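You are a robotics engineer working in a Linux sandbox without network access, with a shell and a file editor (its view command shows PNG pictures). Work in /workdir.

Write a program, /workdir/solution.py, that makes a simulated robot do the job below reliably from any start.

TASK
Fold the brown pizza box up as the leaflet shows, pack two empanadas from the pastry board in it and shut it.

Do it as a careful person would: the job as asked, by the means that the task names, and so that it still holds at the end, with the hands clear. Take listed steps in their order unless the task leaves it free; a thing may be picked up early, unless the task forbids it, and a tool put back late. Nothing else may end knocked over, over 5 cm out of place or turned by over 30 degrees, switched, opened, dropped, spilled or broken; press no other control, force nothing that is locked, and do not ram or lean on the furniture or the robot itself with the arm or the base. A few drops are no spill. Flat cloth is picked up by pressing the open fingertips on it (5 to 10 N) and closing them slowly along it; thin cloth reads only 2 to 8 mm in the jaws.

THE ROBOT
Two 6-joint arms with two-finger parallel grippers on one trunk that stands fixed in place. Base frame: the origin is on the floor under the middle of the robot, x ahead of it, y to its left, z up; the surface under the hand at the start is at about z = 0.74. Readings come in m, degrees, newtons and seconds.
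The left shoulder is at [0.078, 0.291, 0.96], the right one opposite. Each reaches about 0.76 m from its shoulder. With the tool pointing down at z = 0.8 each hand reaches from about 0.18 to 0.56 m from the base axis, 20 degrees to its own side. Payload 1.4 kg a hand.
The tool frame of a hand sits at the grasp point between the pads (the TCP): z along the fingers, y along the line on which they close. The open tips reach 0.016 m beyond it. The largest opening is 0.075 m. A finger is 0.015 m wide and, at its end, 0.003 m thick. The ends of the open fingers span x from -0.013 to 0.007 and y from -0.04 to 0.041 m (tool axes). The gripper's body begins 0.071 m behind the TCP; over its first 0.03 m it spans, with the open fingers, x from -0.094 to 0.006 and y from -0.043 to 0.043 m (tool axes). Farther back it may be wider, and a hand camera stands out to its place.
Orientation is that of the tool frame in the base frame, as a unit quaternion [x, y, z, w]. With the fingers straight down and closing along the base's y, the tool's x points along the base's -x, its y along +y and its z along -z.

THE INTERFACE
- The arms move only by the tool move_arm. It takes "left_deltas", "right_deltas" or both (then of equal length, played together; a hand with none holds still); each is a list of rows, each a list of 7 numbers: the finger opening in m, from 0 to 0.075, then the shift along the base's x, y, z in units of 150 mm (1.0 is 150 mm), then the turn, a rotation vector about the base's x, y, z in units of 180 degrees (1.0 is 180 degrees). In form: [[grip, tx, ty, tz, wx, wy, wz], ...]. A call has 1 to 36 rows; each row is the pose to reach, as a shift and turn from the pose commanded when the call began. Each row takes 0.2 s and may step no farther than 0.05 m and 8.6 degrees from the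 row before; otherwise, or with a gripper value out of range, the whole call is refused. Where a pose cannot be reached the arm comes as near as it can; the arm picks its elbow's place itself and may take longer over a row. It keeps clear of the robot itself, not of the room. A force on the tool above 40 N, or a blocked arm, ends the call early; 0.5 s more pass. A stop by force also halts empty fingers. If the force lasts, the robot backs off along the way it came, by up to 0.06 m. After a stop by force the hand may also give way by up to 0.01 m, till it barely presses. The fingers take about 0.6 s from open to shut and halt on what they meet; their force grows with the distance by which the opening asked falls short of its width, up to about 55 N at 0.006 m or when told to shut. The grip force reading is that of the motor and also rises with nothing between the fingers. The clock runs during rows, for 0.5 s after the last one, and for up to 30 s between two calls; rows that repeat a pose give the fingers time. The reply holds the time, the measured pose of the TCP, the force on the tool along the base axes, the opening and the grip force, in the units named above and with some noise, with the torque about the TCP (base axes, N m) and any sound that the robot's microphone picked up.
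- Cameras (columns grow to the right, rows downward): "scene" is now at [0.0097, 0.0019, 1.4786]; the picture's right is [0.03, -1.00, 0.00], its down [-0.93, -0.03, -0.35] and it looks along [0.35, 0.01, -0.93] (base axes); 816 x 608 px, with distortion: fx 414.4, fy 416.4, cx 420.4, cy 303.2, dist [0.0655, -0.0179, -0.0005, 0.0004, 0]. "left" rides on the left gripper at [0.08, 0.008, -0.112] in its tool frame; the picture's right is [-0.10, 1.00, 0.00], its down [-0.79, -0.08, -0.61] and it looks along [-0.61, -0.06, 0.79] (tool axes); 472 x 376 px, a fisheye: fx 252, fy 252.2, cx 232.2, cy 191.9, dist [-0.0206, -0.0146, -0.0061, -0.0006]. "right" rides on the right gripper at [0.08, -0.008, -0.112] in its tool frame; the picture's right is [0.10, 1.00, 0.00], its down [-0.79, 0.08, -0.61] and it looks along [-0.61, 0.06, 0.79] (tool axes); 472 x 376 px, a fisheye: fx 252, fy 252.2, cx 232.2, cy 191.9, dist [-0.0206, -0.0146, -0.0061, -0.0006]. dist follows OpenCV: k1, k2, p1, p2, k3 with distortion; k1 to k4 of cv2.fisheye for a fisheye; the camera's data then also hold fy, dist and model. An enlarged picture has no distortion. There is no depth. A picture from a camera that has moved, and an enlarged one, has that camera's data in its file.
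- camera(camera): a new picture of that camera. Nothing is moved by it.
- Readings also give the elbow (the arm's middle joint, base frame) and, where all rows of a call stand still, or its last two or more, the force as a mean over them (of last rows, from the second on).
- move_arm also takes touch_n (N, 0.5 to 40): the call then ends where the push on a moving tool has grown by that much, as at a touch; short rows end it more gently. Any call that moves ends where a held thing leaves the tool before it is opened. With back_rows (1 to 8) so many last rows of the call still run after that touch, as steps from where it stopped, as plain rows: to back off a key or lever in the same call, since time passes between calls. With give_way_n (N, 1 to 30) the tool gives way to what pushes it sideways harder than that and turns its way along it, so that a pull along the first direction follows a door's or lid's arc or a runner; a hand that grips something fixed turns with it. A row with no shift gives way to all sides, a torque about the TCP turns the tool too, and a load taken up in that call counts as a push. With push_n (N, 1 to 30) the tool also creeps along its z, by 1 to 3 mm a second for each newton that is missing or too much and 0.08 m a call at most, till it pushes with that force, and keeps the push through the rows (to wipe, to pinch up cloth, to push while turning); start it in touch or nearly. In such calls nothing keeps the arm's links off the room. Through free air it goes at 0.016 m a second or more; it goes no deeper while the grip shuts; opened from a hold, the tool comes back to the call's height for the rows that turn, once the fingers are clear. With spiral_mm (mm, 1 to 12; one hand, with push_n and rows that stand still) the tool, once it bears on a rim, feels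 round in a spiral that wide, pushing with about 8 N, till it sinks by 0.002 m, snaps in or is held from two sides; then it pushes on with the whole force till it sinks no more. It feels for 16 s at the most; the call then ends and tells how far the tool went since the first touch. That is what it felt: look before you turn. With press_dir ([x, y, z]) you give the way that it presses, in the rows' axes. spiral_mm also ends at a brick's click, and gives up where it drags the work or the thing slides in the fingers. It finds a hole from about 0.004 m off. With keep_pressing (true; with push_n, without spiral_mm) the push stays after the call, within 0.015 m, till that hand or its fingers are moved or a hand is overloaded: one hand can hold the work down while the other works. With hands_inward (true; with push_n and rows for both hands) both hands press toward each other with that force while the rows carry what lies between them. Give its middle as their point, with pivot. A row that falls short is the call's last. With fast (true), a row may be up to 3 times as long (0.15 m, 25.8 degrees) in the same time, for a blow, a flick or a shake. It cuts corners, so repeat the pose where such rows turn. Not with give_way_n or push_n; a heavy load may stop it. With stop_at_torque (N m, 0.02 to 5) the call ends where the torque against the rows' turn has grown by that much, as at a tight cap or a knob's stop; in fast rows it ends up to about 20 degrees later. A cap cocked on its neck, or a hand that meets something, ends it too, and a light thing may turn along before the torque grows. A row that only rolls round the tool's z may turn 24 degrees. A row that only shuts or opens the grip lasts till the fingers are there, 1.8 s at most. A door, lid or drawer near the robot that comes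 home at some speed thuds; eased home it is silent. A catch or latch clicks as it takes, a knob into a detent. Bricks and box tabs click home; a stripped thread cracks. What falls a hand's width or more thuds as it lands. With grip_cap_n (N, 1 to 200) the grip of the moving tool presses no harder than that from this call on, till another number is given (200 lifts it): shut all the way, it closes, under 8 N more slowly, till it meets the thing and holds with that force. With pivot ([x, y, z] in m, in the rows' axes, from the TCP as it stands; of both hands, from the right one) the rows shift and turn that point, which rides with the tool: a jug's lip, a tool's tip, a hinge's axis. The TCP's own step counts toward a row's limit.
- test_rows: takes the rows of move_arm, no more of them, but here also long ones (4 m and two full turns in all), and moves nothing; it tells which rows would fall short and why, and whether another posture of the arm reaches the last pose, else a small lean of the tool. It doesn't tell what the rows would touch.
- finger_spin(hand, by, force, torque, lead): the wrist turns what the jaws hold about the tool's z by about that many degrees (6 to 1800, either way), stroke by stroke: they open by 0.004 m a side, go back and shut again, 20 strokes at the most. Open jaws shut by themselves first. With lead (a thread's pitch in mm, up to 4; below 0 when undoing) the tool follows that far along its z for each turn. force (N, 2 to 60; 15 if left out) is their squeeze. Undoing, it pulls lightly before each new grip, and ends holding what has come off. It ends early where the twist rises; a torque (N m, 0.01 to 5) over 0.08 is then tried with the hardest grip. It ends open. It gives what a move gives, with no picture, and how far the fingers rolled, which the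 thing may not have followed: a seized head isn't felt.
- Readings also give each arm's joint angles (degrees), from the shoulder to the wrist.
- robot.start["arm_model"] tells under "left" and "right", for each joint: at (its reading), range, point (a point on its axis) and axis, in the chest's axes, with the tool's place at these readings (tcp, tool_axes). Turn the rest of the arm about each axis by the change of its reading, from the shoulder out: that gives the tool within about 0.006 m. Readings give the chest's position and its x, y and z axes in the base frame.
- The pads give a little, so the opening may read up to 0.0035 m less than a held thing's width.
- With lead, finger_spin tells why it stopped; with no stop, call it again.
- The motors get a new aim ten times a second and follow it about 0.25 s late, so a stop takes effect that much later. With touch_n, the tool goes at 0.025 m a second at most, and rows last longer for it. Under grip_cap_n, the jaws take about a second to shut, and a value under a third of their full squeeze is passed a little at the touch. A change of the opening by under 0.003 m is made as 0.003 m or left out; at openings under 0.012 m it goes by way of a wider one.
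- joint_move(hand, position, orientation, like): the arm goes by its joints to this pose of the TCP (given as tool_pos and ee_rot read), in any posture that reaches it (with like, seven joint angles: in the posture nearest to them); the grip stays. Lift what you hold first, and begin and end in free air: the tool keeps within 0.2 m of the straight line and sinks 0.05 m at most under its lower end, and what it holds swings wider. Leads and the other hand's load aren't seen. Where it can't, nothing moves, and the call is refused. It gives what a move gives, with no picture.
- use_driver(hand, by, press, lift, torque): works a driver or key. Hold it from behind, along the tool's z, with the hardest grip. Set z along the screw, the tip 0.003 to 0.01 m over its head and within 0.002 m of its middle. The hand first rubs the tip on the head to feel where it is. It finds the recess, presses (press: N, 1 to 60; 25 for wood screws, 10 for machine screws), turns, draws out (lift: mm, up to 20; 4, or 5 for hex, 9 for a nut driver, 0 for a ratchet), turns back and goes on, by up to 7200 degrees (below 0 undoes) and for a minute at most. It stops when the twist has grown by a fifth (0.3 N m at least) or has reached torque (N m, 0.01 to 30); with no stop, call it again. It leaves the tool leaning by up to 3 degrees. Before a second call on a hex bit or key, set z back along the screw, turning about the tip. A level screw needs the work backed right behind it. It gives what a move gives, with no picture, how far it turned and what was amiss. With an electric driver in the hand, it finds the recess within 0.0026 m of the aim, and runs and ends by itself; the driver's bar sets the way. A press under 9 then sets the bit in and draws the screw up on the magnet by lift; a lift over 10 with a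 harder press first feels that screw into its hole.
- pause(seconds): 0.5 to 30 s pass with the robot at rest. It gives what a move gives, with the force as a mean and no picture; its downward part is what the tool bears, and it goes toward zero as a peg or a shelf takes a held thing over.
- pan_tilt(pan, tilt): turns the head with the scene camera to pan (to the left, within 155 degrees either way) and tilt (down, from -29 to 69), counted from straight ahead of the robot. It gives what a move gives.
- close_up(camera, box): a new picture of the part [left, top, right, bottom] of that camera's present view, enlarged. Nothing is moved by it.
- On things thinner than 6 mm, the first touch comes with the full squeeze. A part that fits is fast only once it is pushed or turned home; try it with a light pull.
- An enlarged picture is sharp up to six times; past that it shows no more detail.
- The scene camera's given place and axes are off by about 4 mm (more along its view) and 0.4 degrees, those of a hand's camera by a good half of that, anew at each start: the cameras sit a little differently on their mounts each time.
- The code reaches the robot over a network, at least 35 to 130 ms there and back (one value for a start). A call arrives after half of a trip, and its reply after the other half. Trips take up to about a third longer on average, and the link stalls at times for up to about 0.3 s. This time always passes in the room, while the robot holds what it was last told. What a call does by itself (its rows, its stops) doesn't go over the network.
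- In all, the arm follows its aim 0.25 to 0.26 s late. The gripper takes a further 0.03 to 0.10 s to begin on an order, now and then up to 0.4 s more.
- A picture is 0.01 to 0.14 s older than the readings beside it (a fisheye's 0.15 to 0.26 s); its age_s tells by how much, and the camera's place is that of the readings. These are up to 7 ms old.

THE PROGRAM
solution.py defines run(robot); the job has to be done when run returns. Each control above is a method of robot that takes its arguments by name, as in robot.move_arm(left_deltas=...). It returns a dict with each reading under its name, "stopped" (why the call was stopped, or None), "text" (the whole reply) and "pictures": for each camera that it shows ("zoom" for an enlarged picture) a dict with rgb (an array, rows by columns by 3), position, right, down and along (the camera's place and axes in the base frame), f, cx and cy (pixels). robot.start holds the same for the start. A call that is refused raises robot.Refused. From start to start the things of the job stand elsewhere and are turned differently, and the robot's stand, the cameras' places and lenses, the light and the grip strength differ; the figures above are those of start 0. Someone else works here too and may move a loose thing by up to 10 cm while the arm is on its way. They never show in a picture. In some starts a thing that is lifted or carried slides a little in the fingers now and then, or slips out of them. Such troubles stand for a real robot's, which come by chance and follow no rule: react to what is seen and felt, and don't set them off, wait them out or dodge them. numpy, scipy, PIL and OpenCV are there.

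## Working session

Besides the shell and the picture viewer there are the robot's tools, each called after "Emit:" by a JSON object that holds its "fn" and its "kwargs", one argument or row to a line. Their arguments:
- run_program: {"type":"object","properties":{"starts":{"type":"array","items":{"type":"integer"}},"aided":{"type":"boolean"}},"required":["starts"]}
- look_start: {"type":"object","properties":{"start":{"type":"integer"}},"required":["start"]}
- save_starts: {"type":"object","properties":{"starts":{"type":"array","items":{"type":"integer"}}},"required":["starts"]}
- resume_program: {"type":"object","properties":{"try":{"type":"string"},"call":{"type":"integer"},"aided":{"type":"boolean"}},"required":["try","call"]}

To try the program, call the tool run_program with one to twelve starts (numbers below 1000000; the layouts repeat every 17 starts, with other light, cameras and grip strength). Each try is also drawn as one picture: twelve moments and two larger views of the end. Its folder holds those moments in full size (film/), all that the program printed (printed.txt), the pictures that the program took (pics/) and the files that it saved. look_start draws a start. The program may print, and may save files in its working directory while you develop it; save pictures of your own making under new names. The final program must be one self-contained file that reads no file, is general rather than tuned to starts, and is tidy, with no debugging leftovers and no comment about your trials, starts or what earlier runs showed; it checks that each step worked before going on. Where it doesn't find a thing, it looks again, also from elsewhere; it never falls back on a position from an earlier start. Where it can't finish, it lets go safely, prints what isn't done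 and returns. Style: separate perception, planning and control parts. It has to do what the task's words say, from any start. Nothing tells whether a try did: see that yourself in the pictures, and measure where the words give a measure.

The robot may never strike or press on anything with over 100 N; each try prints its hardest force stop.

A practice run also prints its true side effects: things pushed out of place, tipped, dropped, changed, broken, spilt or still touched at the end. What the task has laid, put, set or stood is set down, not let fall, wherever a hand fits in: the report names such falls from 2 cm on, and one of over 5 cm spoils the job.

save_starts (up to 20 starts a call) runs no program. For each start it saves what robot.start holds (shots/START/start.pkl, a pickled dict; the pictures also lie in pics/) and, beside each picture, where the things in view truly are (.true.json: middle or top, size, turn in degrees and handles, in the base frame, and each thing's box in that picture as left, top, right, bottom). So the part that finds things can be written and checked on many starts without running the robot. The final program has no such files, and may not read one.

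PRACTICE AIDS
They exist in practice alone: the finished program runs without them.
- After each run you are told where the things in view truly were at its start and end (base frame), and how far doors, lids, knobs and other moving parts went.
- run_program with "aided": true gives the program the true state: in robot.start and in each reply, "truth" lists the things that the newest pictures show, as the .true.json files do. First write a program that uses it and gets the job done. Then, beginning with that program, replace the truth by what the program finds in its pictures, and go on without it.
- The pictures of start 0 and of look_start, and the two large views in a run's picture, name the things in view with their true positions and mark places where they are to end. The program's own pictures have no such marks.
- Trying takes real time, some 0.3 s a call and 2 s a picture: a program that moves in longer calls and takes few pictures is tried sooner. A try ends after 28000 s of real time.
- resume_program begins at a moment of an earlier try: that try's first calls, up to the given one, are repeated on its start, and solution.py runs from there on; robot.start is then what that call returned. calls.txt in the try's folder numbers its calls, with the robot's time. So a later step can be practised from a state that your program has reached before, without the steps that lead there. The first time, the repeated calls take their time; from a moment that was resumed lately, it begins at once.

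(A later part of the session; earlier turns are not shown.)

```bash
cd /workdir && cat src/d_control.py
```

```text
# ---------------------------------------------------------------------------------------
# Control: soft arms that follow aims
# ---------------------------------------------------------------------------------------

SHUT = -1.0         # as an opening: squeeze
NO_WRENCH = np.zeros(6)
NO_CAP = 200
LASTING_FORCE = 30      # if it reads more for a while, the robot may ease off by itself


@dataclass
class Aim:
    """A pose for a hand, the force and torque it is to exert there, and the rows it may take."""

    tcp: np.ndarray
    axes: np.ndarray
    opening: float = 0.0
    wrench: np.ndarray = field(default_factory=NO_WRENCH.copy)
    rows: int = 0           # 0: as many as the distance needs
    box: Box = None         # the box's state at that moment, where it differs from the stroke's start


def easing(rows):
    """Shares of a way, one for each row, that end gently."""
    return np.r_[np.arange(1, rows), rows - np.array([0.45, 0.12, 0])] / rows


class Arm:
    """Knows where a hand really is, and commands beyond an aim by what the joints will lag.

    `goal` is the wanted (joint angles, opening, wrench); `sense` is the way each joint last turned.
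    """

    STIFFNESS = 1000.0 * np.array([80, 80, 80, 10, 10, 10])     # N mm for each radian
    FRICTION = np.radians([0.42, 0, 0, 0.6, 0.9, 0.95])
    FRICTION_BY_LOAD = np.radians([0, 0.17, 0.19, 0.5, 0.5, 0])
    SAG = np.radians([0, 0.1, 0.15, 0.1, 0, 0])
    FLEX = np.radians([0.055, 0.055, 0.055, 0.13, 0.13, 0.13])  # for each N m
    PLAY = np.radians([0.2, 0.22, 0.17, 0.2, 0.2, 0.5])
    PLAY_TORQUE = np.array([0.5, 0.7, 0.7, 0.2, 0.2, 0.1])

    def __init__(self, hand, start):
        self.hand = hand
        self.motor_chain = Chain(start, hand)       # as the robot reads itself
        self.chain = copy.copy(self.motor_chain)    # as calibrated
        self.offsets, self.mount = np.zeros(6), np.zeros(6)
        self.sense, self.learned_friction = np.zeros(6), np.zeros((2, 6))
        self.read(start)
        self.accept_pose(min(self.opening, WIDEST))

    def read(self, reply):
        self.read_tcp = 1000 * np.array(reply[self.hand + "_tool_pos"])
        self.read_axes = Rotation.from_quat(reply[self.hand + "_ee_rot"]).as_matrix()
        self.read_joints = self.motor_chain.joints(self.read_tcp, self.read_axes)
        self.opening = 1000 * reply[self.hand + "_opening"]
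        self.force = norm(reply[self.hand + "_contact_force"])

    def accept_pose(self, opening):
        """After a stop the robot counts its commands from the pose that it reads."""
        self.commanded = (self.read_tcp, self.read_axes, opening)
        q = self.read_joints + self.offsets
        self.goal = (q + self.give(q, NO_WRENCH), opening, NO_WRENCH)

    def give(self, q, wrench):
        """How far flex and the gears' play take the joints beyond what their motors read."""
        linkage = self.chain.linkage(q)
        torques = 1.05 * linkage.loads() - linkage.torques(wrench) / 1000
        return self.FLEX * torques + self.PLAY * np.tanh(torques / self.PLAY_TORQUE - 1.5 * self.sense)

    @property
    def joints(self):
        q = self.read_joints + self.offsets
        return q + self.give(q, self.goal[2])

    @property
    def pose(self):
        return self.chain.linkage(self.joints)

    @property
    def aim(self):
        linkage = self.chain.linkage(self.goal[0])
        return Aim(linkage.tcp, linkage.axes, *self.goal[1:])

    @property
    def shape(self):
        return Shape(self.pose, self.opening)

    def slack(self, q):
        """How many degrees the joints are from their limits; the nearly straight elbow counts for less."""
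        room = (self.chain.limits + self.offsets[:, None] - q[:, None]) * (-1, 1)
        room[2, 0] /= 3.5
        return np.degrees(room.min())

    def allows(self, q, margin):
        return self.slack(q) > margin

    def headroom(self, wanted):
        """How much of that height the hand can rise straight up from its aim."""
        aim = self.aim
        while wanted > 0 and not self.allows(self.chain.joints(aim.tcp + wanted * Z, aim.axes), 2):
            wanted -= 5
        return max(wanted, 0)

    def pushing(self, q, wrench):
        """The joint angles to command so that the hand, held back at q, exerts the wrench."""
        return q + self.chain.linkage(q).torques(wrench) / self.STIFFNESS if wrench.any() else q

    def shapes(self, q, opening, wrench=NO_WRENCH):
        """The arm as it really is, and as the robot takes it to be when it checks a command against itself."""
        return (Shape(self.chain.linkage(q), opening),
                Shape(self.motor_chain.linkage(self.pushing(q, wrench) - self.offsets), opening))

    def camera_motion(self):
        """The rigid motion from where the robot reads the hand's camera to where it really is."""
        pose = self.pose
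        rotation = pose.axes @ from_rotvec(self.mount[3:]) @ self.read_axes.T
        return rotation, pose.tcp + pose.axes @ self.mount[:3] - rotation @ self.read_tcp

    def calibrate(self, sightings, touches):
        """Fits the joints' offsets, the arm's foot and the camera's mount; False if the data disagree.

        A sighting is (joint angles, TCP, axes) as the camera tells them; a touch is (joint angles, height).
        """
        spread = np.r_[[0.04] * 6, [2.5] * 3, [0.004] * 3, 6, 6, 3]

        def misfits(x):
            found = []
            for q, tcp, axes in sightings:
                pose = self.motor_chain.linkage(q + x[:6])
                found += [tcp - pose.tcp - pose.axes @ x[6:9] - x[12:],
                          170 * to_rotvec(axes @ (pose.axes @ from_rotvec(x[9:12])).T)]
            for q, height in touches:
                pose = self.motor_chain.linkage(q + x[:6])
                found.append([2 * (height - (pose.tcp + pose.axes @ TIP)[2] - x[14])])
            return np.concatenate(found)

        x = least_squares(lambda x: np.r_[misfits(x), 0.7 * x / spread], np.zeros(15), x_scale=spread,
                          loss="soft_l1", f_scale=2).x
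        errors = np.linalg.norm(misfits(x)[:6 * len(sightings)].reshape(-1, 6), axis=1)
        note(self.hand, "offsets", np.degrees(x[:6]), "mount", x[6:9], "foot", x[12:], "misfits", errors, misfits(x)[6 * len(sightings):] / 2)
        if errors.max() > 9:
            del sightings[errors.argmax()]
            return len(sightings) >= 4 and self.calibrate(sightings, touches)
        self.goal = (self.goal[0] + x[:6] - self.offsets, *self.goal[1:])
        self.offsets, self.mount, self.chain.base = x[:6], x[6:12], self.motor_chain.base + x[12:]
        return True

    def path(self, aims, speed, spin):
        """Goals for each row along straight lines through the aims."""
        goals, a, margin = [], self.aim, min(1.5, self.slack(self.goal[0]) - 0.3)
        for b in aims:
            rotation = to_rotvec(b.axes @ a.axes.T)
            length, angle = norm(b.tcp - a.tcp), np.degrees(norm(rotation))
            rows = b.rows or max(1, int(np.ceil(5 * max(length / speed, angle / spin) - 1e-6)))
            gentle = b is aims[-1] and not b.rows and max(length / 8, angle / 1.7) > rows
            for t in easing(rows) if gentle else np.arange(1, rows + 1) / rows:
                q = self.chain.joints(a.tcp + t * (b.tcp - a.tcp), from_rotvec(t * rotation) @ a.axes)
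                if not self.allows(q, margin):
                    raise NoWay(f"the {self.hand} hand cannot reach")
                opening = b.opening if SHUT in (a.opening, b.opening) else a.opening + t * (b.opening - a.opening)
                goals.append((q, opening, a.wrench + t * (b.wrench - a.wrench)))
            a = b
        return goals

    def command(self, goal):
        """Makes this the goal; returns the (TCP, axes, opening) to ask of the robot for it."""
        q, opening, wrench = goal
        self.sense = np.clip(self.sense + (q - self.goal[0]) / np.radians(0.05), -1, 1)
        self.goal = goal
        friction = (self.FRICTION + self.FRICTION_BY_LOAD * np.abs(self.chain.linkage(q).loads())
                    + np.where(self.sense > 0, *self.learned_friction))
        q = self.pushing(q, wrench) - self.offsets - self.give(q, wrench) - self.SAG + friction * self.sense
        q[3:] = np.clip(q[3:], *(self.motor_chain.limits[3:] + [0.005, -0.005]).T)
        asked = self.motor_chain.linkage(q)
        return asked.tcp, asked.axes, float(np.clip(opening, 0, WIDEST))

    def learn(self):
        """Corrects the friction terms by what the free hand falls short; False if it is on its aim."""
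        pose, aim = self.pose, self.aim
        if norm(pose.tcp - aim.tcp) < 1.2 and norm(to_rotvec(pose.axes @ aim.axes.T)) < 0.012:
            return False
        for j, error in enumerate(self.goal[0] - self.joints):
            least = np.radians((0.08, 0.08, 0.1, 0.15, 0.15, 0.3)[j])
            if abs(error) > least:
                if abs(self.sense[j]) == 1:
                    terms = self.learned_friction[int(self.sense[j] < 0)]
                    terms[j] = np.clip(terms[j] + 0.8 * error * self.sense[j], -0.012, 0.02)
                if error * self.sense[j] > 0 or abs(error) > 2 * least:
                    self.sense[j] = np.sign(error)
        return True


class Bot:
    """Both arms, and the line to the robot."""

    def __init__(self, robot):
        self.robot = robot
        self.arms = {hand: Arm(hand, robot.start) for hand in HANDS}
        self.clicks = 0
        self.astray = set()     # the hands whose command is only roughly known

    def call(self, name, **arguments):
        try:
            reply = getattr(self.robot, name)(**arguments)
        except self.robot.Refused as refusal:
            raise NoWay(f"{name} was refused: {refusal}") from refusal
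        if "left_tool_pos" in reply:
            for arm in self.arms.values():
                arm.read(reply)
        self.clicks += sum(line.count("click") for line in reply["text"].splitlines() if line.startswith("heard"))
        return reply

    def move(self, aims, speed=150, spin=25, cap=None):
        """Takes each hand through its aims. False if something slipped from the fingers on the way."""
        return self.play({hand: self.arms[hand].path(aims[hand], speed, spin) for hand in aims}, cap)

    def play(self, paths, cap=None):
        before = {hand: (arm.goal, arm.sense) for hand, arm in self.arms.items()}
        commands = self._commands(paths)
        for first in range(0, len(next(iter(commands.values()))), 36):
            batch = {hand: poses[first:first + 36] for hand, poses in commands.items()}
            arguments = {f"{hand}_deltas": self._rows(hand, poses) for hand, poses in batch.items()}
            try:
                verdict = self.call("test_rows", **arguments)["text"]
                if "short" in verdict:
                    raise NoWay(verdict)
                reply = self.call("move_arm", **arguments, **({"grip_cap_n": cap} if cap else {}))
            except NoWay:
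                for hand in paths:
                    arm = self.arms[hand]
                    arm.goal, arm.sense = before[hand] if first == 0 else ((arm.joints, *arm.goal[1:]), arm.sense)
                raise
            if reply["stopped"] or "short" in reply["text"]:
                return self._stopped(reply["stopped"], paths)
            for hand, poses in batch.items():
                self.arms[hand].commanded = poses[-1]
        self._check_presses(paths)
        return True

    def settle(self, hand, rounds=3):
        arm = self.arms[hand]
        for _ in range(rounds):
            if arm.learn():
                self.play({hand: [arm.goal] * 2})

    def pin_down(self, hand):
        """Gives a hand in free air its command outright, if that is in doubt."""
        arm = self.arms[hand]
        tcp, axes, _ = arm.commanded
        if hand in self.astray or norm(arm.pose.tcp - arm.aim.tcp) > 18:
            note("PIN", hand, arm.pose.tcp - arm.aim.tcp)
            with suppress(NoWay):
                self.call("joint_move", hand=hand, position=(tcp / 1000).tolist(),
                          orientation=Rotation.from_matrix(axes).as_quat().tolist())
                self.astray.discard(hand)

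    def _commands(self, paths):
        """The poses to ask for, as many for each hand, in steps that the robot accepts."""
        commands = {hand: [self.arms[hand].commanded] for hand in paths}
        for row in range(max(map(len, paths.values()))):
            steps = {hand: (commands[hand][-1], self.arms[hand].command(path[min(row, len(path) - 1)]))
                     for hand, path in paths.items()}
            turns = {hand: to_rotvec(b[1] @ a[1].T) for hand, (a, b) in steps.items()}
            parts = 1 + int(max(max(norm(b[0] - a[0]) / 48, np.degrees(norm(turns[hand])) / 8.3)
                                for hand, (a, b) in steps.items()))
            for hand, (a, b) in steps.items():
                commands[hand] += [(a[0] + t * (b[0] - a[0]), from_rotvec(t * turns[hand]) @ a[1], b[2])
                                   for t in np.arange(1, parts + 1) / parts]
        return {hand: poses[1:] for hand, poses in commands.items()}

    def _rows(self, hand, poses):
        tcp, axes, _ = self.arms[hand].commanded
        return [[opening / 1000, *((p - tcp) / 150).tolist(), *(to_rotvec(r @ axes.T) / np.pi).tolist()]
                for p, r, opening in poses]

    def _check_presses(self, hands):
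        hard = [hand for hand in hands if self.arms[hand].force > LASTING_FORCE + 1]
        if hard:
            note("hard", [self.arms[hand].force for hand in hard])
            self.call("pause", seconds=0.5)
            eased = [hand for hand in hard if self.arms[hand].force < LASTING_FORCE / 2]
            if eased:
                self._stopped(None, eased)

    def _stopped(self, reason, paths):
        """A stop makes both hands' commands their measured poses; a row that falls short, only its own."""
        note("STOP", reason)
        pressing = {hand: [arm.goal] * 3 for hand, arm in self.arms.items()
                    if hand not in paths and arm.goal[2].any()}
        slipped = "held thing" in (reason or "")
        for hand in HANDS if reason else paths:
            arm = self.arms[hand]
            wanted, opening = arm.goal[1], np.clip(arm.opening, 0, WIDEST)
            arm.accept_pose(opening if slipped else SHUT if wanted == SHUT else max(wanted, opening))
            self.astray.add(hand)
        if not slipped:
            raise Setback(reason or "an arm did not follow")
        if pressing:
            self.play(pressing)
        return False
```

```bash
cd /workdir && grep -n "^class \|^def " src/e_strokes.py && sed -n '/^class Place/,/^class LidPush/p' src/e_strokes.py
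```

```text
7:def leaning(lean):
12:class Stroke:
69:class Peer(Stroke):
76:class Hold(Stroke):
91:class Drag(Stroke):
151:class Tow(Stroke):
169:class FlapStroke(Stroke):
192:class Pinch(FlapStroke):
222:class FirstLift(Pinch):
256:class Curl(Pinch):
313:class Sweep(FlapStroke):
391:class EarFold(Stroke):
424:class Straighten(FlapStroke):
440:class FrontWall(Stroke):
578:class RaiseLid(Stroke):
607:class SetWing(RaiseLid):
621:class Carrying(Stroke):
632:class Place(Carrying):
652:class Fetch(Carrying):
702:class Rake(Fetch):
724:class LidPush(Stroke):
780:class Tuck(Stroke):
class Place(Carrying):
    """Sets the empanada down along the box, at `spot`."""

    def over(self, up, opening, rows=0):
        return self.at((*self.spot, CARD + self.tips_up + up), opening, rows=rows)

    def hover(self):
        return self.over(self.CARRY - CARD, SHUT)

    def keys(self):
        return [self.over(self.CARRY, 56), self.over(0, 56)]

    def run(self, bot):
        if not self.go(bot, self.over(5, SHUT), speed=80):
            raise Setback("the empanada slipped")
        bot.settle(self.hand)
        self.go(bot, self.over(0, SHUT, 2), self.over(0, 56, 5))
        self.go(bot, self.over(self.CARRY, 56), speed=80, cap=NO_CAP)


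class Fetch(Carrying):
    """Takes an empanada gently and carries it to where `place` begins; its bearing counts in the room."""

    at_food = True
    WAIST = 39      # fingers that are closer than this have slid up the empanada

    def around(self, up, opening, rows=0):
        axes = leaning(self.lean) @ turn(Z, self.camera - 180) @ DOWN
        return Aim(np.r_[self.empanada.middle, self.empanada.foot + self.tips_up + up] - axes @ TIP, axes, opening,
                   rows=rows)

    def lifted(self):
        return self.around(self.box.origin[2] + self.CARRY - self.empanada.foot, SHUT)

    def keys(self):
        start, end = self.lifted(), self.place.hover()
        rotation = to_rotvec(end.axes @ start.axes.T)
        return [self.around(65, WIDEST), self.around(0, WIDEST),
                *(Aim(start.tcp + t * (end.tcp - start.tcp), from_rotvec(t * rotation) @ start.axes, 44)
                  for t in (0, 0.2, 0.4, 0.6, 0.8)), *self.place.keys()]

    def aim_at(self, empanada):
        self.empanada, self.camera = empanada, self.camera + wrap(2 * (empanada.yaw - self.camera)) / 2
        self.lean = turn(Z, self.camera)[:2, :2] @ self.grasp

    def holds(self, bot, least=28):
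        arm = bot.arms[self.hand]
        return arm.aim.opening == SHUT and least < arm.opening < 62

    def run(self, bot):
        self.go(bot, self.around(36, WIDEST))
        bot.settle(self.hand)
        self.go(bot, self.around(0, WIDEST), speed=80)
        bot.settle(self.hand, 2)
        self.go(bot, self.around(0, SHUT, 12), cap=3)
        if not self.holds(bot, self.WAIST):
            self.let_go(bot)
            raise Setback("the empanada is not well in the fingers")
        for aim, speed, least in ((self.lifted(), 80, self.WAIST), (self.place.hover(), 120, 28)):
            if not (self.go(bot, aim, speed=speed, cap=4) and self.holds(bot, least)):
                raise Setback("the empanada slipped")

    def put_back(self, bot):
        if self.go(bot, self.lifted(), self.around(1, SHUT), speed=100):
            self.let_go(bot)

    def let_go(self, bot):
        self.go(bot, self.around(0, WIDEST, 4), self.around(65, WIDEST))


class Rake(Fetch):
    """Draws an empanada that lies too far off by `way` toward the camera's side, with two fingers behind it."""

    place = None

    def behind(self, drawn, up):
        aim = self.around(up, 36)
        return replace(aim, tcp=aim.tcp + (drawn - 46) * np.r_[cos_sin(self.camera), 0])

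    def keys(self):
        return [self.behind(0, 65), self.behind(0, 2), self.behind(self.way + 20, 2), self.behind(self.way, 4),
                self.behind(self.way, 65)]

    def aim_at(self, empanada):
        self.empanada = empanada

    def run(self, bot):
        self.go(bot, self.behind(0, 20))
        bot.settle(self.hand, 2)
        self.go(bot, *self.keys()[1:], speed=50)


class LidPush(Stroke):
```

```bash
cd /workdir && grep -n "pack two" runs/098_start78/log.txt | head; sed -n '/STEP pack two/,$p' runs/098_start78/log.txt | cut -c1-220 | head -90
```

```text
394:874 1189s STEP pack two empanadas box [390.2  94.6  -9.6] BW=30 FBE=88 FFE=88 FS=90 FW=93 FL=49 W=88 IW=89 L=0 NBE=88 NFE=88 NS=90 NW=94 WT=88 TRUE BW=34 FBE=86 FFE=90 FS=89 FW=90 FL=37 W=89 IW=92 NBE=89 NFE=90 NS=90 NW=91 WT=87 |387,92,-8
408:912 1227s STEP pack two empanadas box [390.2  94.4  -9.6] BW=30 FBE=88 FFE=88 FS=90 FW=93 FL=49 W=88 IW=89 L=0 NBE=88 NFE=88 NS=90 NW=94 WT=88 TRUE BW=34 FBE=86 FFE=90 FS=89 FW=90 FL=37 W=89 IW=92 NBE=89 NFE=90 NS=90 NW=91 WT=87 |387,92,-8
417:929 1253s SETBACK pack two empanadas the empanada slipped
874 1189s STEP pack two empanadas box [390.2  94.6  -9.6] BW=30 FBE=88 FFE=88 FS=90 FW=93 FL=49 W=88 IW=89 L=0 NBE=88 NFE=88 NS=90 NW=94 WT=88 TRUE BW=34 FBE=86 FFE=90 FS=89 FW=90 FL=37 W=89 IW=92 NBE=89 NFE=90 NS=90 NW=
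874 1189s strokes (Fetch(right, 274, [  1.7 -23.9]),)
877 1193s empanadas [(([ 260. , -202.5]), (754.0), 92)] TRUE [(([ 257., -207.,  769.]), 95), (([ 348., -188.,  769.]), 107)]
879 1195s    Fetch r tip [ -77.6 -313.8   54.7] goal [ -79 -315   53] F [0 0 0] R4 o75  |387,92,-8
887 1200s    Fetch r tip [ -79.5 -314.    17.9] goal [ -79 -315   17] F [0 0 0] R3 o75  |387,92,-8
893 1206s    Fetch r tip [ -79.7 -314.4   16.2] goal [ -79 -315   17] F [0 0 0] R4 o45  |387,92,-8
895 1208s    Fetch r tip [ -79.4 -314.8   69. ] goal [ -79 -315   71] F [0 0 0] R5 o45  |387,92,-8
897 1212s    Fetch r tip [30.8  4.1 64.3] goal [32  5 71] F [0 0 0] R13 o45  |387,92,-8
898 1212s GLANCE RIGHT [388.4  90.1  -9.4]  err[ 1.4 -1.9 -1.4]
900 1214s    Place r tip [29.1 -0.6  4.5] goal [32  5 11] F [0 0 0] R4 o45  |387,92,-8
906 1220s    Place r tip [32.   7.   6.6] goal [32  5  6] F [0 0 0] R4 o56  |387,92,-8
908 1222s    Place r tip [34.4  7.4 76.9] goal [32  5 74] F [0 0 0] R4 o56  |387,92,-8
911 1227s LOOK [390.2  94.4  -9.6]  err[ 3.2  2.4 -1.6]
912 1227s empanadas [(([ 349. , -188.5]), (754.0), 106), (([420.3,  89. ]), (743.0), 82)] TRUE [(([418.,  86., 758.]), 84), (([ 348., -188.,  769.]), 107)]
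912 1227s STEP pack two empanadas box [390.2  94.4  -9.6] BW=30 FBE=88 FFE=88 FS=90 FW=93 FL=49 W=88 IW=89 L=0 NBE=88 NFE=88 NS=90 NW=94 WT=88 TRUE BW=34 FBE=86 FFE=90 FS=89 FW=90 FL=37 W=89 IW=92 NBE=89 NFE=90 NS=90 NW=
912 1227s strokes (Fetch(right, 106, [-6.6 23.1]),)
915 1233s empanadas [(([ 348. , -190.5]), (754.0), 108)] TRUE [(([418.,  86., 758.]), 84), (([ 348., -188.,  769.]), 107)]
917 1235s    Fetch r tip [   7.7 -285.9   55.6] goal [   6 -288   53] F [0 0 0] R4 o75  |387,92,-8
923 1238s    Fetch r tip [   6.1 -288.1   17.6] goal [   6 -288   17] F [0 0 0] R3 o75  |387,92,-8
925 1243s    Fetch r tip [   6.7 -288.    16.4] goal [   6 -288   17] F [0 0 0] R4 o45  |387,92,-8
927 1245s    Fetch r tip [   7.8 -288.1   71.2] goal [   6 -288   71] F [0 0 0] R5 o45  |387,92,-8
929 1253s STOP stopped in row 33 (right hand): the held thing left the tool; the commanded pose is now the measured one
929 1253s    Fetch r tip [-30.7   7.7  73.6] goal [-31   8  74] F [0 0 0] R1 o34  |387,92,-8
929 1253s SETBACK pack two empanadas the empanada slipped
929 1253s PIN left [0. 0. 0.]
932 1259s PIN right [-1.1  1.2 -2.1]
934 1260s LOOK [389.9  94.3  -9.5]  err[ 2.9  2.3 -1.5]
935 1260s empanadas [(([363.5, 102.2]), (743.0), 250), (([420.3,  89. ]), (743.0), 82)] TRUE [(([418.,  86., 758.]), 84), (([362., 102., 758.]), 73)]
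935 1260s STEP shut the lid box [389.9  94.3  -9.5] BW=30 FBE=88 FFE=88 FS=90 FW=93 FL=49 W=88 IW=89 L=0 NBE=88 NFE=88 NS=90 NW=94 WT=88 TRUE BW=34 FBE=86 FFE=90 FS=89 FW=90 FL=37 W=89 IW=92 NBE=89 NFE=90 NS=90 NW=91 WT=
935 1260s strokes (LidPush(left, 180, [ 0. 32.]), Tuck(right, 180, [  0. -15.]))
938 1264s GLANCE RIGHT [391.4  92.9  -8.5]  err[ 4.4  0.9 -0.5]
940 1266s    Tuck r tip [ -3.1 -85.4  31.9] goal [  0 -82  32] F [0 0 0] R7 o0  |387,92,-8
943 1268s GLANCE LEFT [384.6  79.8  -8.8]  err[ -2.4 -12.2  -0.8]
945 1270s    LidPush l tip [ -0.  245.7  73.4] goal [  0 246  72] F [0 0 0] R11 o0  |387,92,-8
947 1276s    LidPush l tip [ -1.3   4.5 133.1] goal [  0   4 136] F [ 0 -1 -1] R4 o0 BW=91 FBE=90 FL=41 L=41 |386,86,-9
949 1278s    LidPush l tip [ -1.3 -21.4 102.9] goal [  0 -23 106] F [ 0 -1 -1] R5 o0 L=61 |386,86,-9
951 1280s    LidPush l tip [ 0.  24.4 71.8] goal [ 0 27 70] F [ 0  0 -2] R5 o0 L=65 NBE=90 |386,86,-9
953 1282s    LidPush l tip [-0.3 24.9 69.3] goal [ 0 27 70] F [ 0  0 -2] R5 o0 L=67 |386,86,-9
955 1283s    LidPush l tip [-0.3 24.9 69.3] goal [ 0 27 70] F [ 0  0 -2] R5 o0  |386,86,-9
957 1285s    Tuck r tip [  2.8 -95.4  69.7] goal [  0 -97  68] F [0 0 0] R9 o0 FL=36 |386,86,-9
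962 1287s    Tuck r tip [ -4.5 -93.2  60. ] goal [  0 -79  67] F [0 1 0] R11 o0 BW=90 FL=49 |386,86,-9
962 1287s    LidPush l tip [-0.1 25.8 69.8] goal [ 0 27 70] F [ 0 -1 -2] R7 o0  |386,86,-9
964 1289s    Tuck r tip [ -4.1 -82.4  49.3] goal [  0 -67  60] F [0 2 0] R13 o0 BW=87 FBE=89 FL=74 L=69 |386,86,-9
964 1289s    LidPush l tip [-0.3 27.2 70.1] goal [ 0 27 70] F [ 0 -2 -3] R9 o0  |386,86,-9
966 1290s    Tuck r tip [ -4.3 -69.2  42.5] goal [  0 -56  54] F [0 3 0] R14 o0 FL=100 L=69 |386,86,-9
966 1290s    LidPush l tip [-0.1 27.4 70.4] goal [ 0 27 70] F [ 0 -2 -3] R9 o0  |386,86,-9
968 1292s    Tuck r tip [ -4.  -66.5  42.7] goal [  0 -56  54] F [0 4 0] R10 o0 BW=88 FL=105 L=67 |386,86,-9
968 1292s    LidPush l tip [-0.1 27.1 70.8] goal [ 0 27 70] F [ 0 -3 -3] R8 o0  |386,86,-9
970 1293s    Tuck r tip [ -3.8 -66.7  42.9] goal [  0 -56  54] F [0 5 0] R6 o0  |386,86,-9
970 1293s    LidPush l tip [ 0.1 27.5 70.9] goal [ 0 27 70] F [ 0 -3 -3] R9 o0  |386,86,-9
972 1294s    Tuck r tip [ -2.9 -67.3  43.5] goal [  0 -59  54] F [0 3 0] R10 o0 BW=91 FBE=90 FL=106 L=65 |386,86,-8
972 1294s    LidPush l tip [ 0.1 25.6 70.7] goal [ 0 26 66] F [ 0 -2 -3] R10 o0  |386,86,-8
974 1296s    Tuck r tip [ -2.6 -67.7  43.8] goal [  0 -61  55] F [0 3 0] R9 o0 L=66 |386,86,-8
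974 1296s    LidPush l tip [ 0.2 25.1 69.4] goal [ 0 24 62] F [ 0 -2 -5] R12 o0  |386,86,-8
976 1297s    Tuck r tip [ -5.  -71.5  44.5] goal [  0 -62  56] F [0 3 0] R10 o0 BW=89 FL=103 L=81 |386,86,-8
976 1297s    LidPush l tip [ 1.  22.7 56.6] goal [ 0 23 57] F [ 0 -2 -8] R14 o0  |386,86,-8
978 1299s    Tuck r tip [  4.4 -51.6  66.3] goal [  0 -62  57] F [0 3 0] R3 o0 FBE=92 FS=90 FW=90 FL=86 L=94 |386,87,-9
978 1299s    LidPush l tip [ 1.3 23.1 43.7] goal [ 0 22 54] F [  0  -2 -11] R11 o0  |386,87,-9
980 1301s    Tuck r tip [  -3.4 -108.3   75.4] goal [   0 -110   75] F [0 0 0] R9 o0  |386,87,-9
982 1304s    LidPush l tip [ 1.8 21.7 43.3] goal [ 0 22 48] F [  0  -2 -16] R19 o0 BW=91 FBE=90 FL=88 L=92 |386,87,-9
984 1307s    LidPush l tip [  1.8  23.9 106.3] goal [  0  23 107] F [0 0 0] R4 o0 BW=87 FBE=89 FL=84 L=95 |386,87,-9
989 1314s LOOK [388.5  88.1  -8.4] BW:90/87 L:15/95! err[2.5 1.1 0.6]
989 1314s STEP shut the lid box [388.5  88.1  -8.4] BW=90 FBE=88 FFE=88 FS=90 FW=93 FL=87 W=88 IW=89 L=15 NBE=88 NFE=88 NS=90 NW=94 WT=88 TRUE BW=87 FBE=89 FFE=90 FS=90 FW=90 FL=84 W=89 IW=92 L=95 NBE=89 NFE=90 NS=90 NW=
989 1314s strokes (LidPush(left, 180, [ 0. 32.]), Tuck(right, 180, [  0. -15.]))
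992 1319s lost ((0.8244655990947778), (0.9295938900576237)) [  8.1 -10.4  -7.7]
992 1319s SETBACK shut the lid the box is not where it was
997 1326s LOOK [388.5  87.6  -8.4] BW:87/87 L:19/95! err[2.5 0.6 0.6]
998 1326s empanadas [(([403.1,  97.6]), (743.0), 352)] TRUE [(([417.,  81., 758.]), 84), (([361.,  97., 758.]), 73)]
998 1326s STEP shut the lid box [388.5  87.6  -8.4] BW=87 FBE=88 FFE=88 FS=90 FW=93 FL=87 W=88 IW=89 L=19 NBE=88 NFE=88 NS=90 NW=94 WT=88 TRUE BW=87 FBE=89 FFE=90 FS=90 FW=90 FL=84 W=89 IW=92 L=95 NBE=89 NFE=90 NS=90 NW=
998 1326s strokes (LidPush(left, 180, [ 0. 24.]), Tuck(right, 180, [  0. -21.]))
1001 1331s GLANCE RIGHT [392.1  83.2 -11.7]  err[ 6.1 -3.8 -2.7]
1003 1332s    Tuck r tip [  0.5 -80.7  33.3] goal [  0 -82  32] F [0 0 0] R6 o0  |386,87,-9
1006 1336s GLANCE LEFT [388.   91.7  -9.5]  err[ 2.   4.7 -0.5]
1008 1337s    LidPush l tip [ -0.6  69.9 164.2] goal [  0  71 164] F [0 0 0] R4 o0  |386,87,-9
1010 1340s    LidPush l tip [ -2.6   0.7 133.6] goal [  0   4 136] F [ 0 -1 -1] R3 o0  |386,87,-9
1012 1342s    LidPush l tip [ -2.2 -26.3 103.2] goal [  0 -23 106] F [ 0 -1 -1] R4 o0  |386,87,-9
1014 1344s    LidPush l tip [-1.1 30.5 64.7] goal [ 0 27 70] F [ 0  1 -2] R3 o0  |386,87,-9
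1016 1345s    LidPush l tip [-1.9 28.2 65.4] goal [ 0 27 70] F [0 0 1] R2 o0  |386,87,-9
1018 1347s    LidPush l tip [-2.2 26.1 66.1] goal [ 0 27 70] F [0 0 2] R2 o0  |386,87,-9
1020 1349s    Tuck r tip [ -0.9 -96.7  68.1] goal [  0 -97  68] F [0 0 0] R8 o0  |386,87,-9
1023 1350s    Tuck r tip [ -0.  -76.6  68.8] goal [  0 -80  67] F [0 1 0] R8 o0  |386,87,-9
1023 1350s    LidPush l tip [-2.6 24.8 66.7] goal [ 0 27 70] F [ 0 -1  2] R2 o0  |386,87,-9
1025 1352s    Tuck r tip [  4.5 -56.8  65.2] goal [  0 -68  60] F [0 2 0] R9 o0  |386,87,-9
1025 1352s    LidPush l tip [-2.8 23.3 67.3] goal [ 0 27 70] F [ 0 -2  1] R2 o0  |386,87,-9
1027 1353s    Tuck r tip [  5.9 -40.4  62.7] goal [  0 -58  54] F [0 3 0] R6 o0  |386,87,-9
1027 1353s    LidPush l tip [-2.8 22.4 67.8] goal [ 0 27 70] F [ 0 -2  1] R2 o0  |386,87,-9
1029 1355s    Tuck r tip [  3.7 -44.   54. ] goal [  0 -62  45] F [0 3 0] R3 o0  |386,87,-9
1029 1355s    LidPush l tip [-2.7 15.6 63.5] goal [ 0 26 66] F [ 0 -2 -3] R2 o0  |386,87,-9
1031 1356s    Tuck r tip [  3.4 -43.7  45.9] goal [  0 -62  36] F [0 3 0] R4 o0  |386,87,-9
1031 1356s    LidPush l tip [-3.1 17.4 53.2] goal [ 0 24 62] F [ 0 -2 -5] R3 o0  |386,87,-9
```

```bash
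cd /workdir && sed -n '/^class Carrying/,/^class Place/p' src/e_strokes.py; sed -n '/^class LidPush/,$p' src/e_strokes.py; grep -l "empanada slipped" runs/09*/log.txt | while read f; do echo $f; grep -B2 "empanada slipped" $f | grep Fetch\\\|Place | cut -c1-120; done
```

```text
class Carrying(Stroke):
    """Holds an empanada by its long sides. The lean is toward the camera's side, and to the left of that."""

    CARRY = 68

    def __init__(self, hand, box, camera, lean, cost, **details):
        super().__init__(hand, box, camera, turn(Z, camera)[:2, :2] @ lean, cost, **details)
        self.grasp = lean
        self.tips_up = 3 + 23 * abs(cos_sin(lean[1])[1])


class Place(Carrying):
class LidPush(Stroke):
    """The shut fingers lead the lid over by its edge, hold it ajar close to its crease, and press it home.

    Its `swing` is the lid's angle to the table: 0 flat open, 180 shut.
    """

    touches = ("lid", "flap")
    AJAR, NEAR, OVERLAP = 156, 55, 26

    def on(self, swing, along=None, force=(0, 0), rows=0, off=0, up=0):
        first = self.box.swing
        wall = np.interp(swing, (first, max(first + 20, 90)), (self.box.angles["back wall"], 90))
        lid, finger = np.array([cos_sin(swing), cos_sin(max(swing, 90 - self.lean[1]))])
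        v, z = ((HALF_V, CARD / 2 + up) + WALL * np.array(cos_sin(wall)) + 3 * np.array(cos_sin(swing - 90))
                + (along * lid if along else LID_LENGTH * lid - self.OVERLAP * finger)
                + off * np.array(cos_sin(max(swing - 90, 0))))
        return self.at((0, v, z), force=(0, *force), rows=rows, folds={"back wall": wall, "lid": swing - wall})

    def holding(self, swing, press, against=0, rows=3):
        return self.on(swing, self.NEAR, (-0.5 - against, -press), rows)

    def keys(self):
        first = self.box.swing
        return [self.on(first, off=30, up=45), self.on(first, off=22), self.on(max(first, 90), force=(-1, 0)),
                self.on(152, force=(-1, -2)), self.holding(self.AJAR, 3, 2), self.holding(180, 16, 2)]

    def run(self, bot, tuck):
        if self.box.swing < 168:
            self.lead_over(bot)
            tuck.push_in(bot, self, self.hold_ajar(bot))
        else:
            self.go(bot, self.holding(self.AJAR, 0, rows=0))
        self.go(bot, self.holding(178, 12, 1, 4), self.holding(180, 16, 2, 4), self.holding(180, 16, 2))
        self.go(bot, self.holding(180, 0, rows=4), self.holding(170, 0), self.on(170, self.NEAR, up=50))

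    def lead_over(self, bot):
        first = self.box.swing
        self.go(bot, self.on(first, off=22))
        self.go(bot, *(self.on(swing, force=(-0.9, -np.interp(swing, (90, 125), (0, 1.3))), rows=2 + (swing > 90))
                       for swing in np.arange(first, 130, 12)), self.on(max(first, 130), force=(-0.9, -1.3), rows=2))
        for press in (1.3, 3, 5):
            self.go(bot, self.on(150, force=(-0.9, -press), rows=7))
            if self.where(bot)[2] < 118:
                return
        raise WingCaught("a wing is caught on a side")

    def hold_ajar(self, bot):
        """Returns the press that holds the lid there."""
        press, height = 1.5, WALL + 1.5 * CARD + self.NEAR * cos_sin(self.AJAR)[1]
        self.go(bot, self.holding(self.AJAR, press, -1, 10))
        for _ in range(2):
            press = np.clip(press + 0.4 * (self.where(bot)[2] - height), -2, 5)
            self.go(bot, self.holding(self.AJAR, press))
        return press


class Tuck(Stroke):
    """The shut fingers stand before the box, so that it cannot slide; then they guide the lid's flap in."""

    touches = (*FrontWall.touches, "flap")

    def on(self, v, z, force=0, rows=0, back=0):
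        return self.at((0, v, z), force=(0, force, 0), rows=rows, tilt=(0, -back))

    def hover(self):
        return self.on(-110, 85, back=15)

    def keys(self):
        return [*[self.on(-82, 32, back=15)] * 4, self.on(-58, 54, 4), self.on(-62, 64, 3.3)]

    def run(self, bot):
        self.go(bot, self.on(-98, 34, back=15), self.on(-82, 32, back=15))

    def push_in(self, bot, lid, press):
        def both(v, z, force, swing, press):
            bot.move({self.hand: [self.on(v + slid(), z, force, 4)], lid.hand: [lid.holding(swing, press, 0.55 * force, 4)]})
            note_move(bot, self)
            note_move(bot, lid)

        def slid():
            return max(0, lid.where(bot)[1] - anchor)

        anchor = lid.where(bot)[1]
        edge = self.box.folded({"back wall": 90, "lid": lid.AJAR - 90}).corners()["flap"][2]
        top = max(self.box.local(edge)[2] - 20, 54)
        self.go(bot, self.on(-94, 40, back=15), self.on(-97, top))
        bot.settle(self.hand, 1)
        note_tuck(self)
        for v, share, force in ((-80, 0.1, 0.8), (-68, 0.6, 2), (-58, 1, 3), (-58, 1, 4), (-58, 1, 5)):
            if force <= 3 or self.where(bot)[1] - slid() < -62:
                both(v, top + share * (54 - top), force, lid.AJAR, press + share)
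        # The flap drags the fingers down. They are kept just inside the wall till its edge has passed, then drawn out.
        z = 54
        for height, force, swing, press in ((43, 3.3, 160, 3), (44, 3.3, 165, 5), (45, 3.3, 170, 8), (46, 3.3, 173, 11),
                                            (47, 3.3, 175, 13), (50, 4, 175, 13), (50, 5.5, 175, 13), (50, 7, 175, 13)):
            z = min(z + np.clip(height - self.where(bot)[2], -9, 6), 80)
            both(-62, z, force, swing, press)
            if swing >= 170 and self.where(bot)[2] > 50:
                break
        self.go(bot, self.on(-76, 72, rows=4), self.on(-110, 75))
runs/096_start66/log.txt
902 1178s    Fetch r tip [ 169.6 -135.6   63.8] goal [ 170 -136   64] F [0 0 0] R3 o10  |379,122,-12
runs/096_start68/log.txt
914 1278s    Fetch r tip [-104.5 -215.9   69.7] goal [-104 -216   70] F [0 0 0] R1 o24  |390,96,3
runs/098_start74/log.txt
949 1211s    Fetch r tip [  85.9 -247.    64.9] goal [  86 -247   65] F [0 0 0] R0 o26  |441,99,-8
runs/098_start78/log.txt
929 1253s    Fetch r tip [-30.7   7.7  73.6] goal [-31   8  74] F [0 0 0] R1 o34  |387,92,-8
runs/098_start85/log.txt
1067 1522s    Fetch r tip [ -10.5 -257.8   56.1] goal [ -10 -258   56] F [0 0 0] R1 o15  |379,69,0
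```

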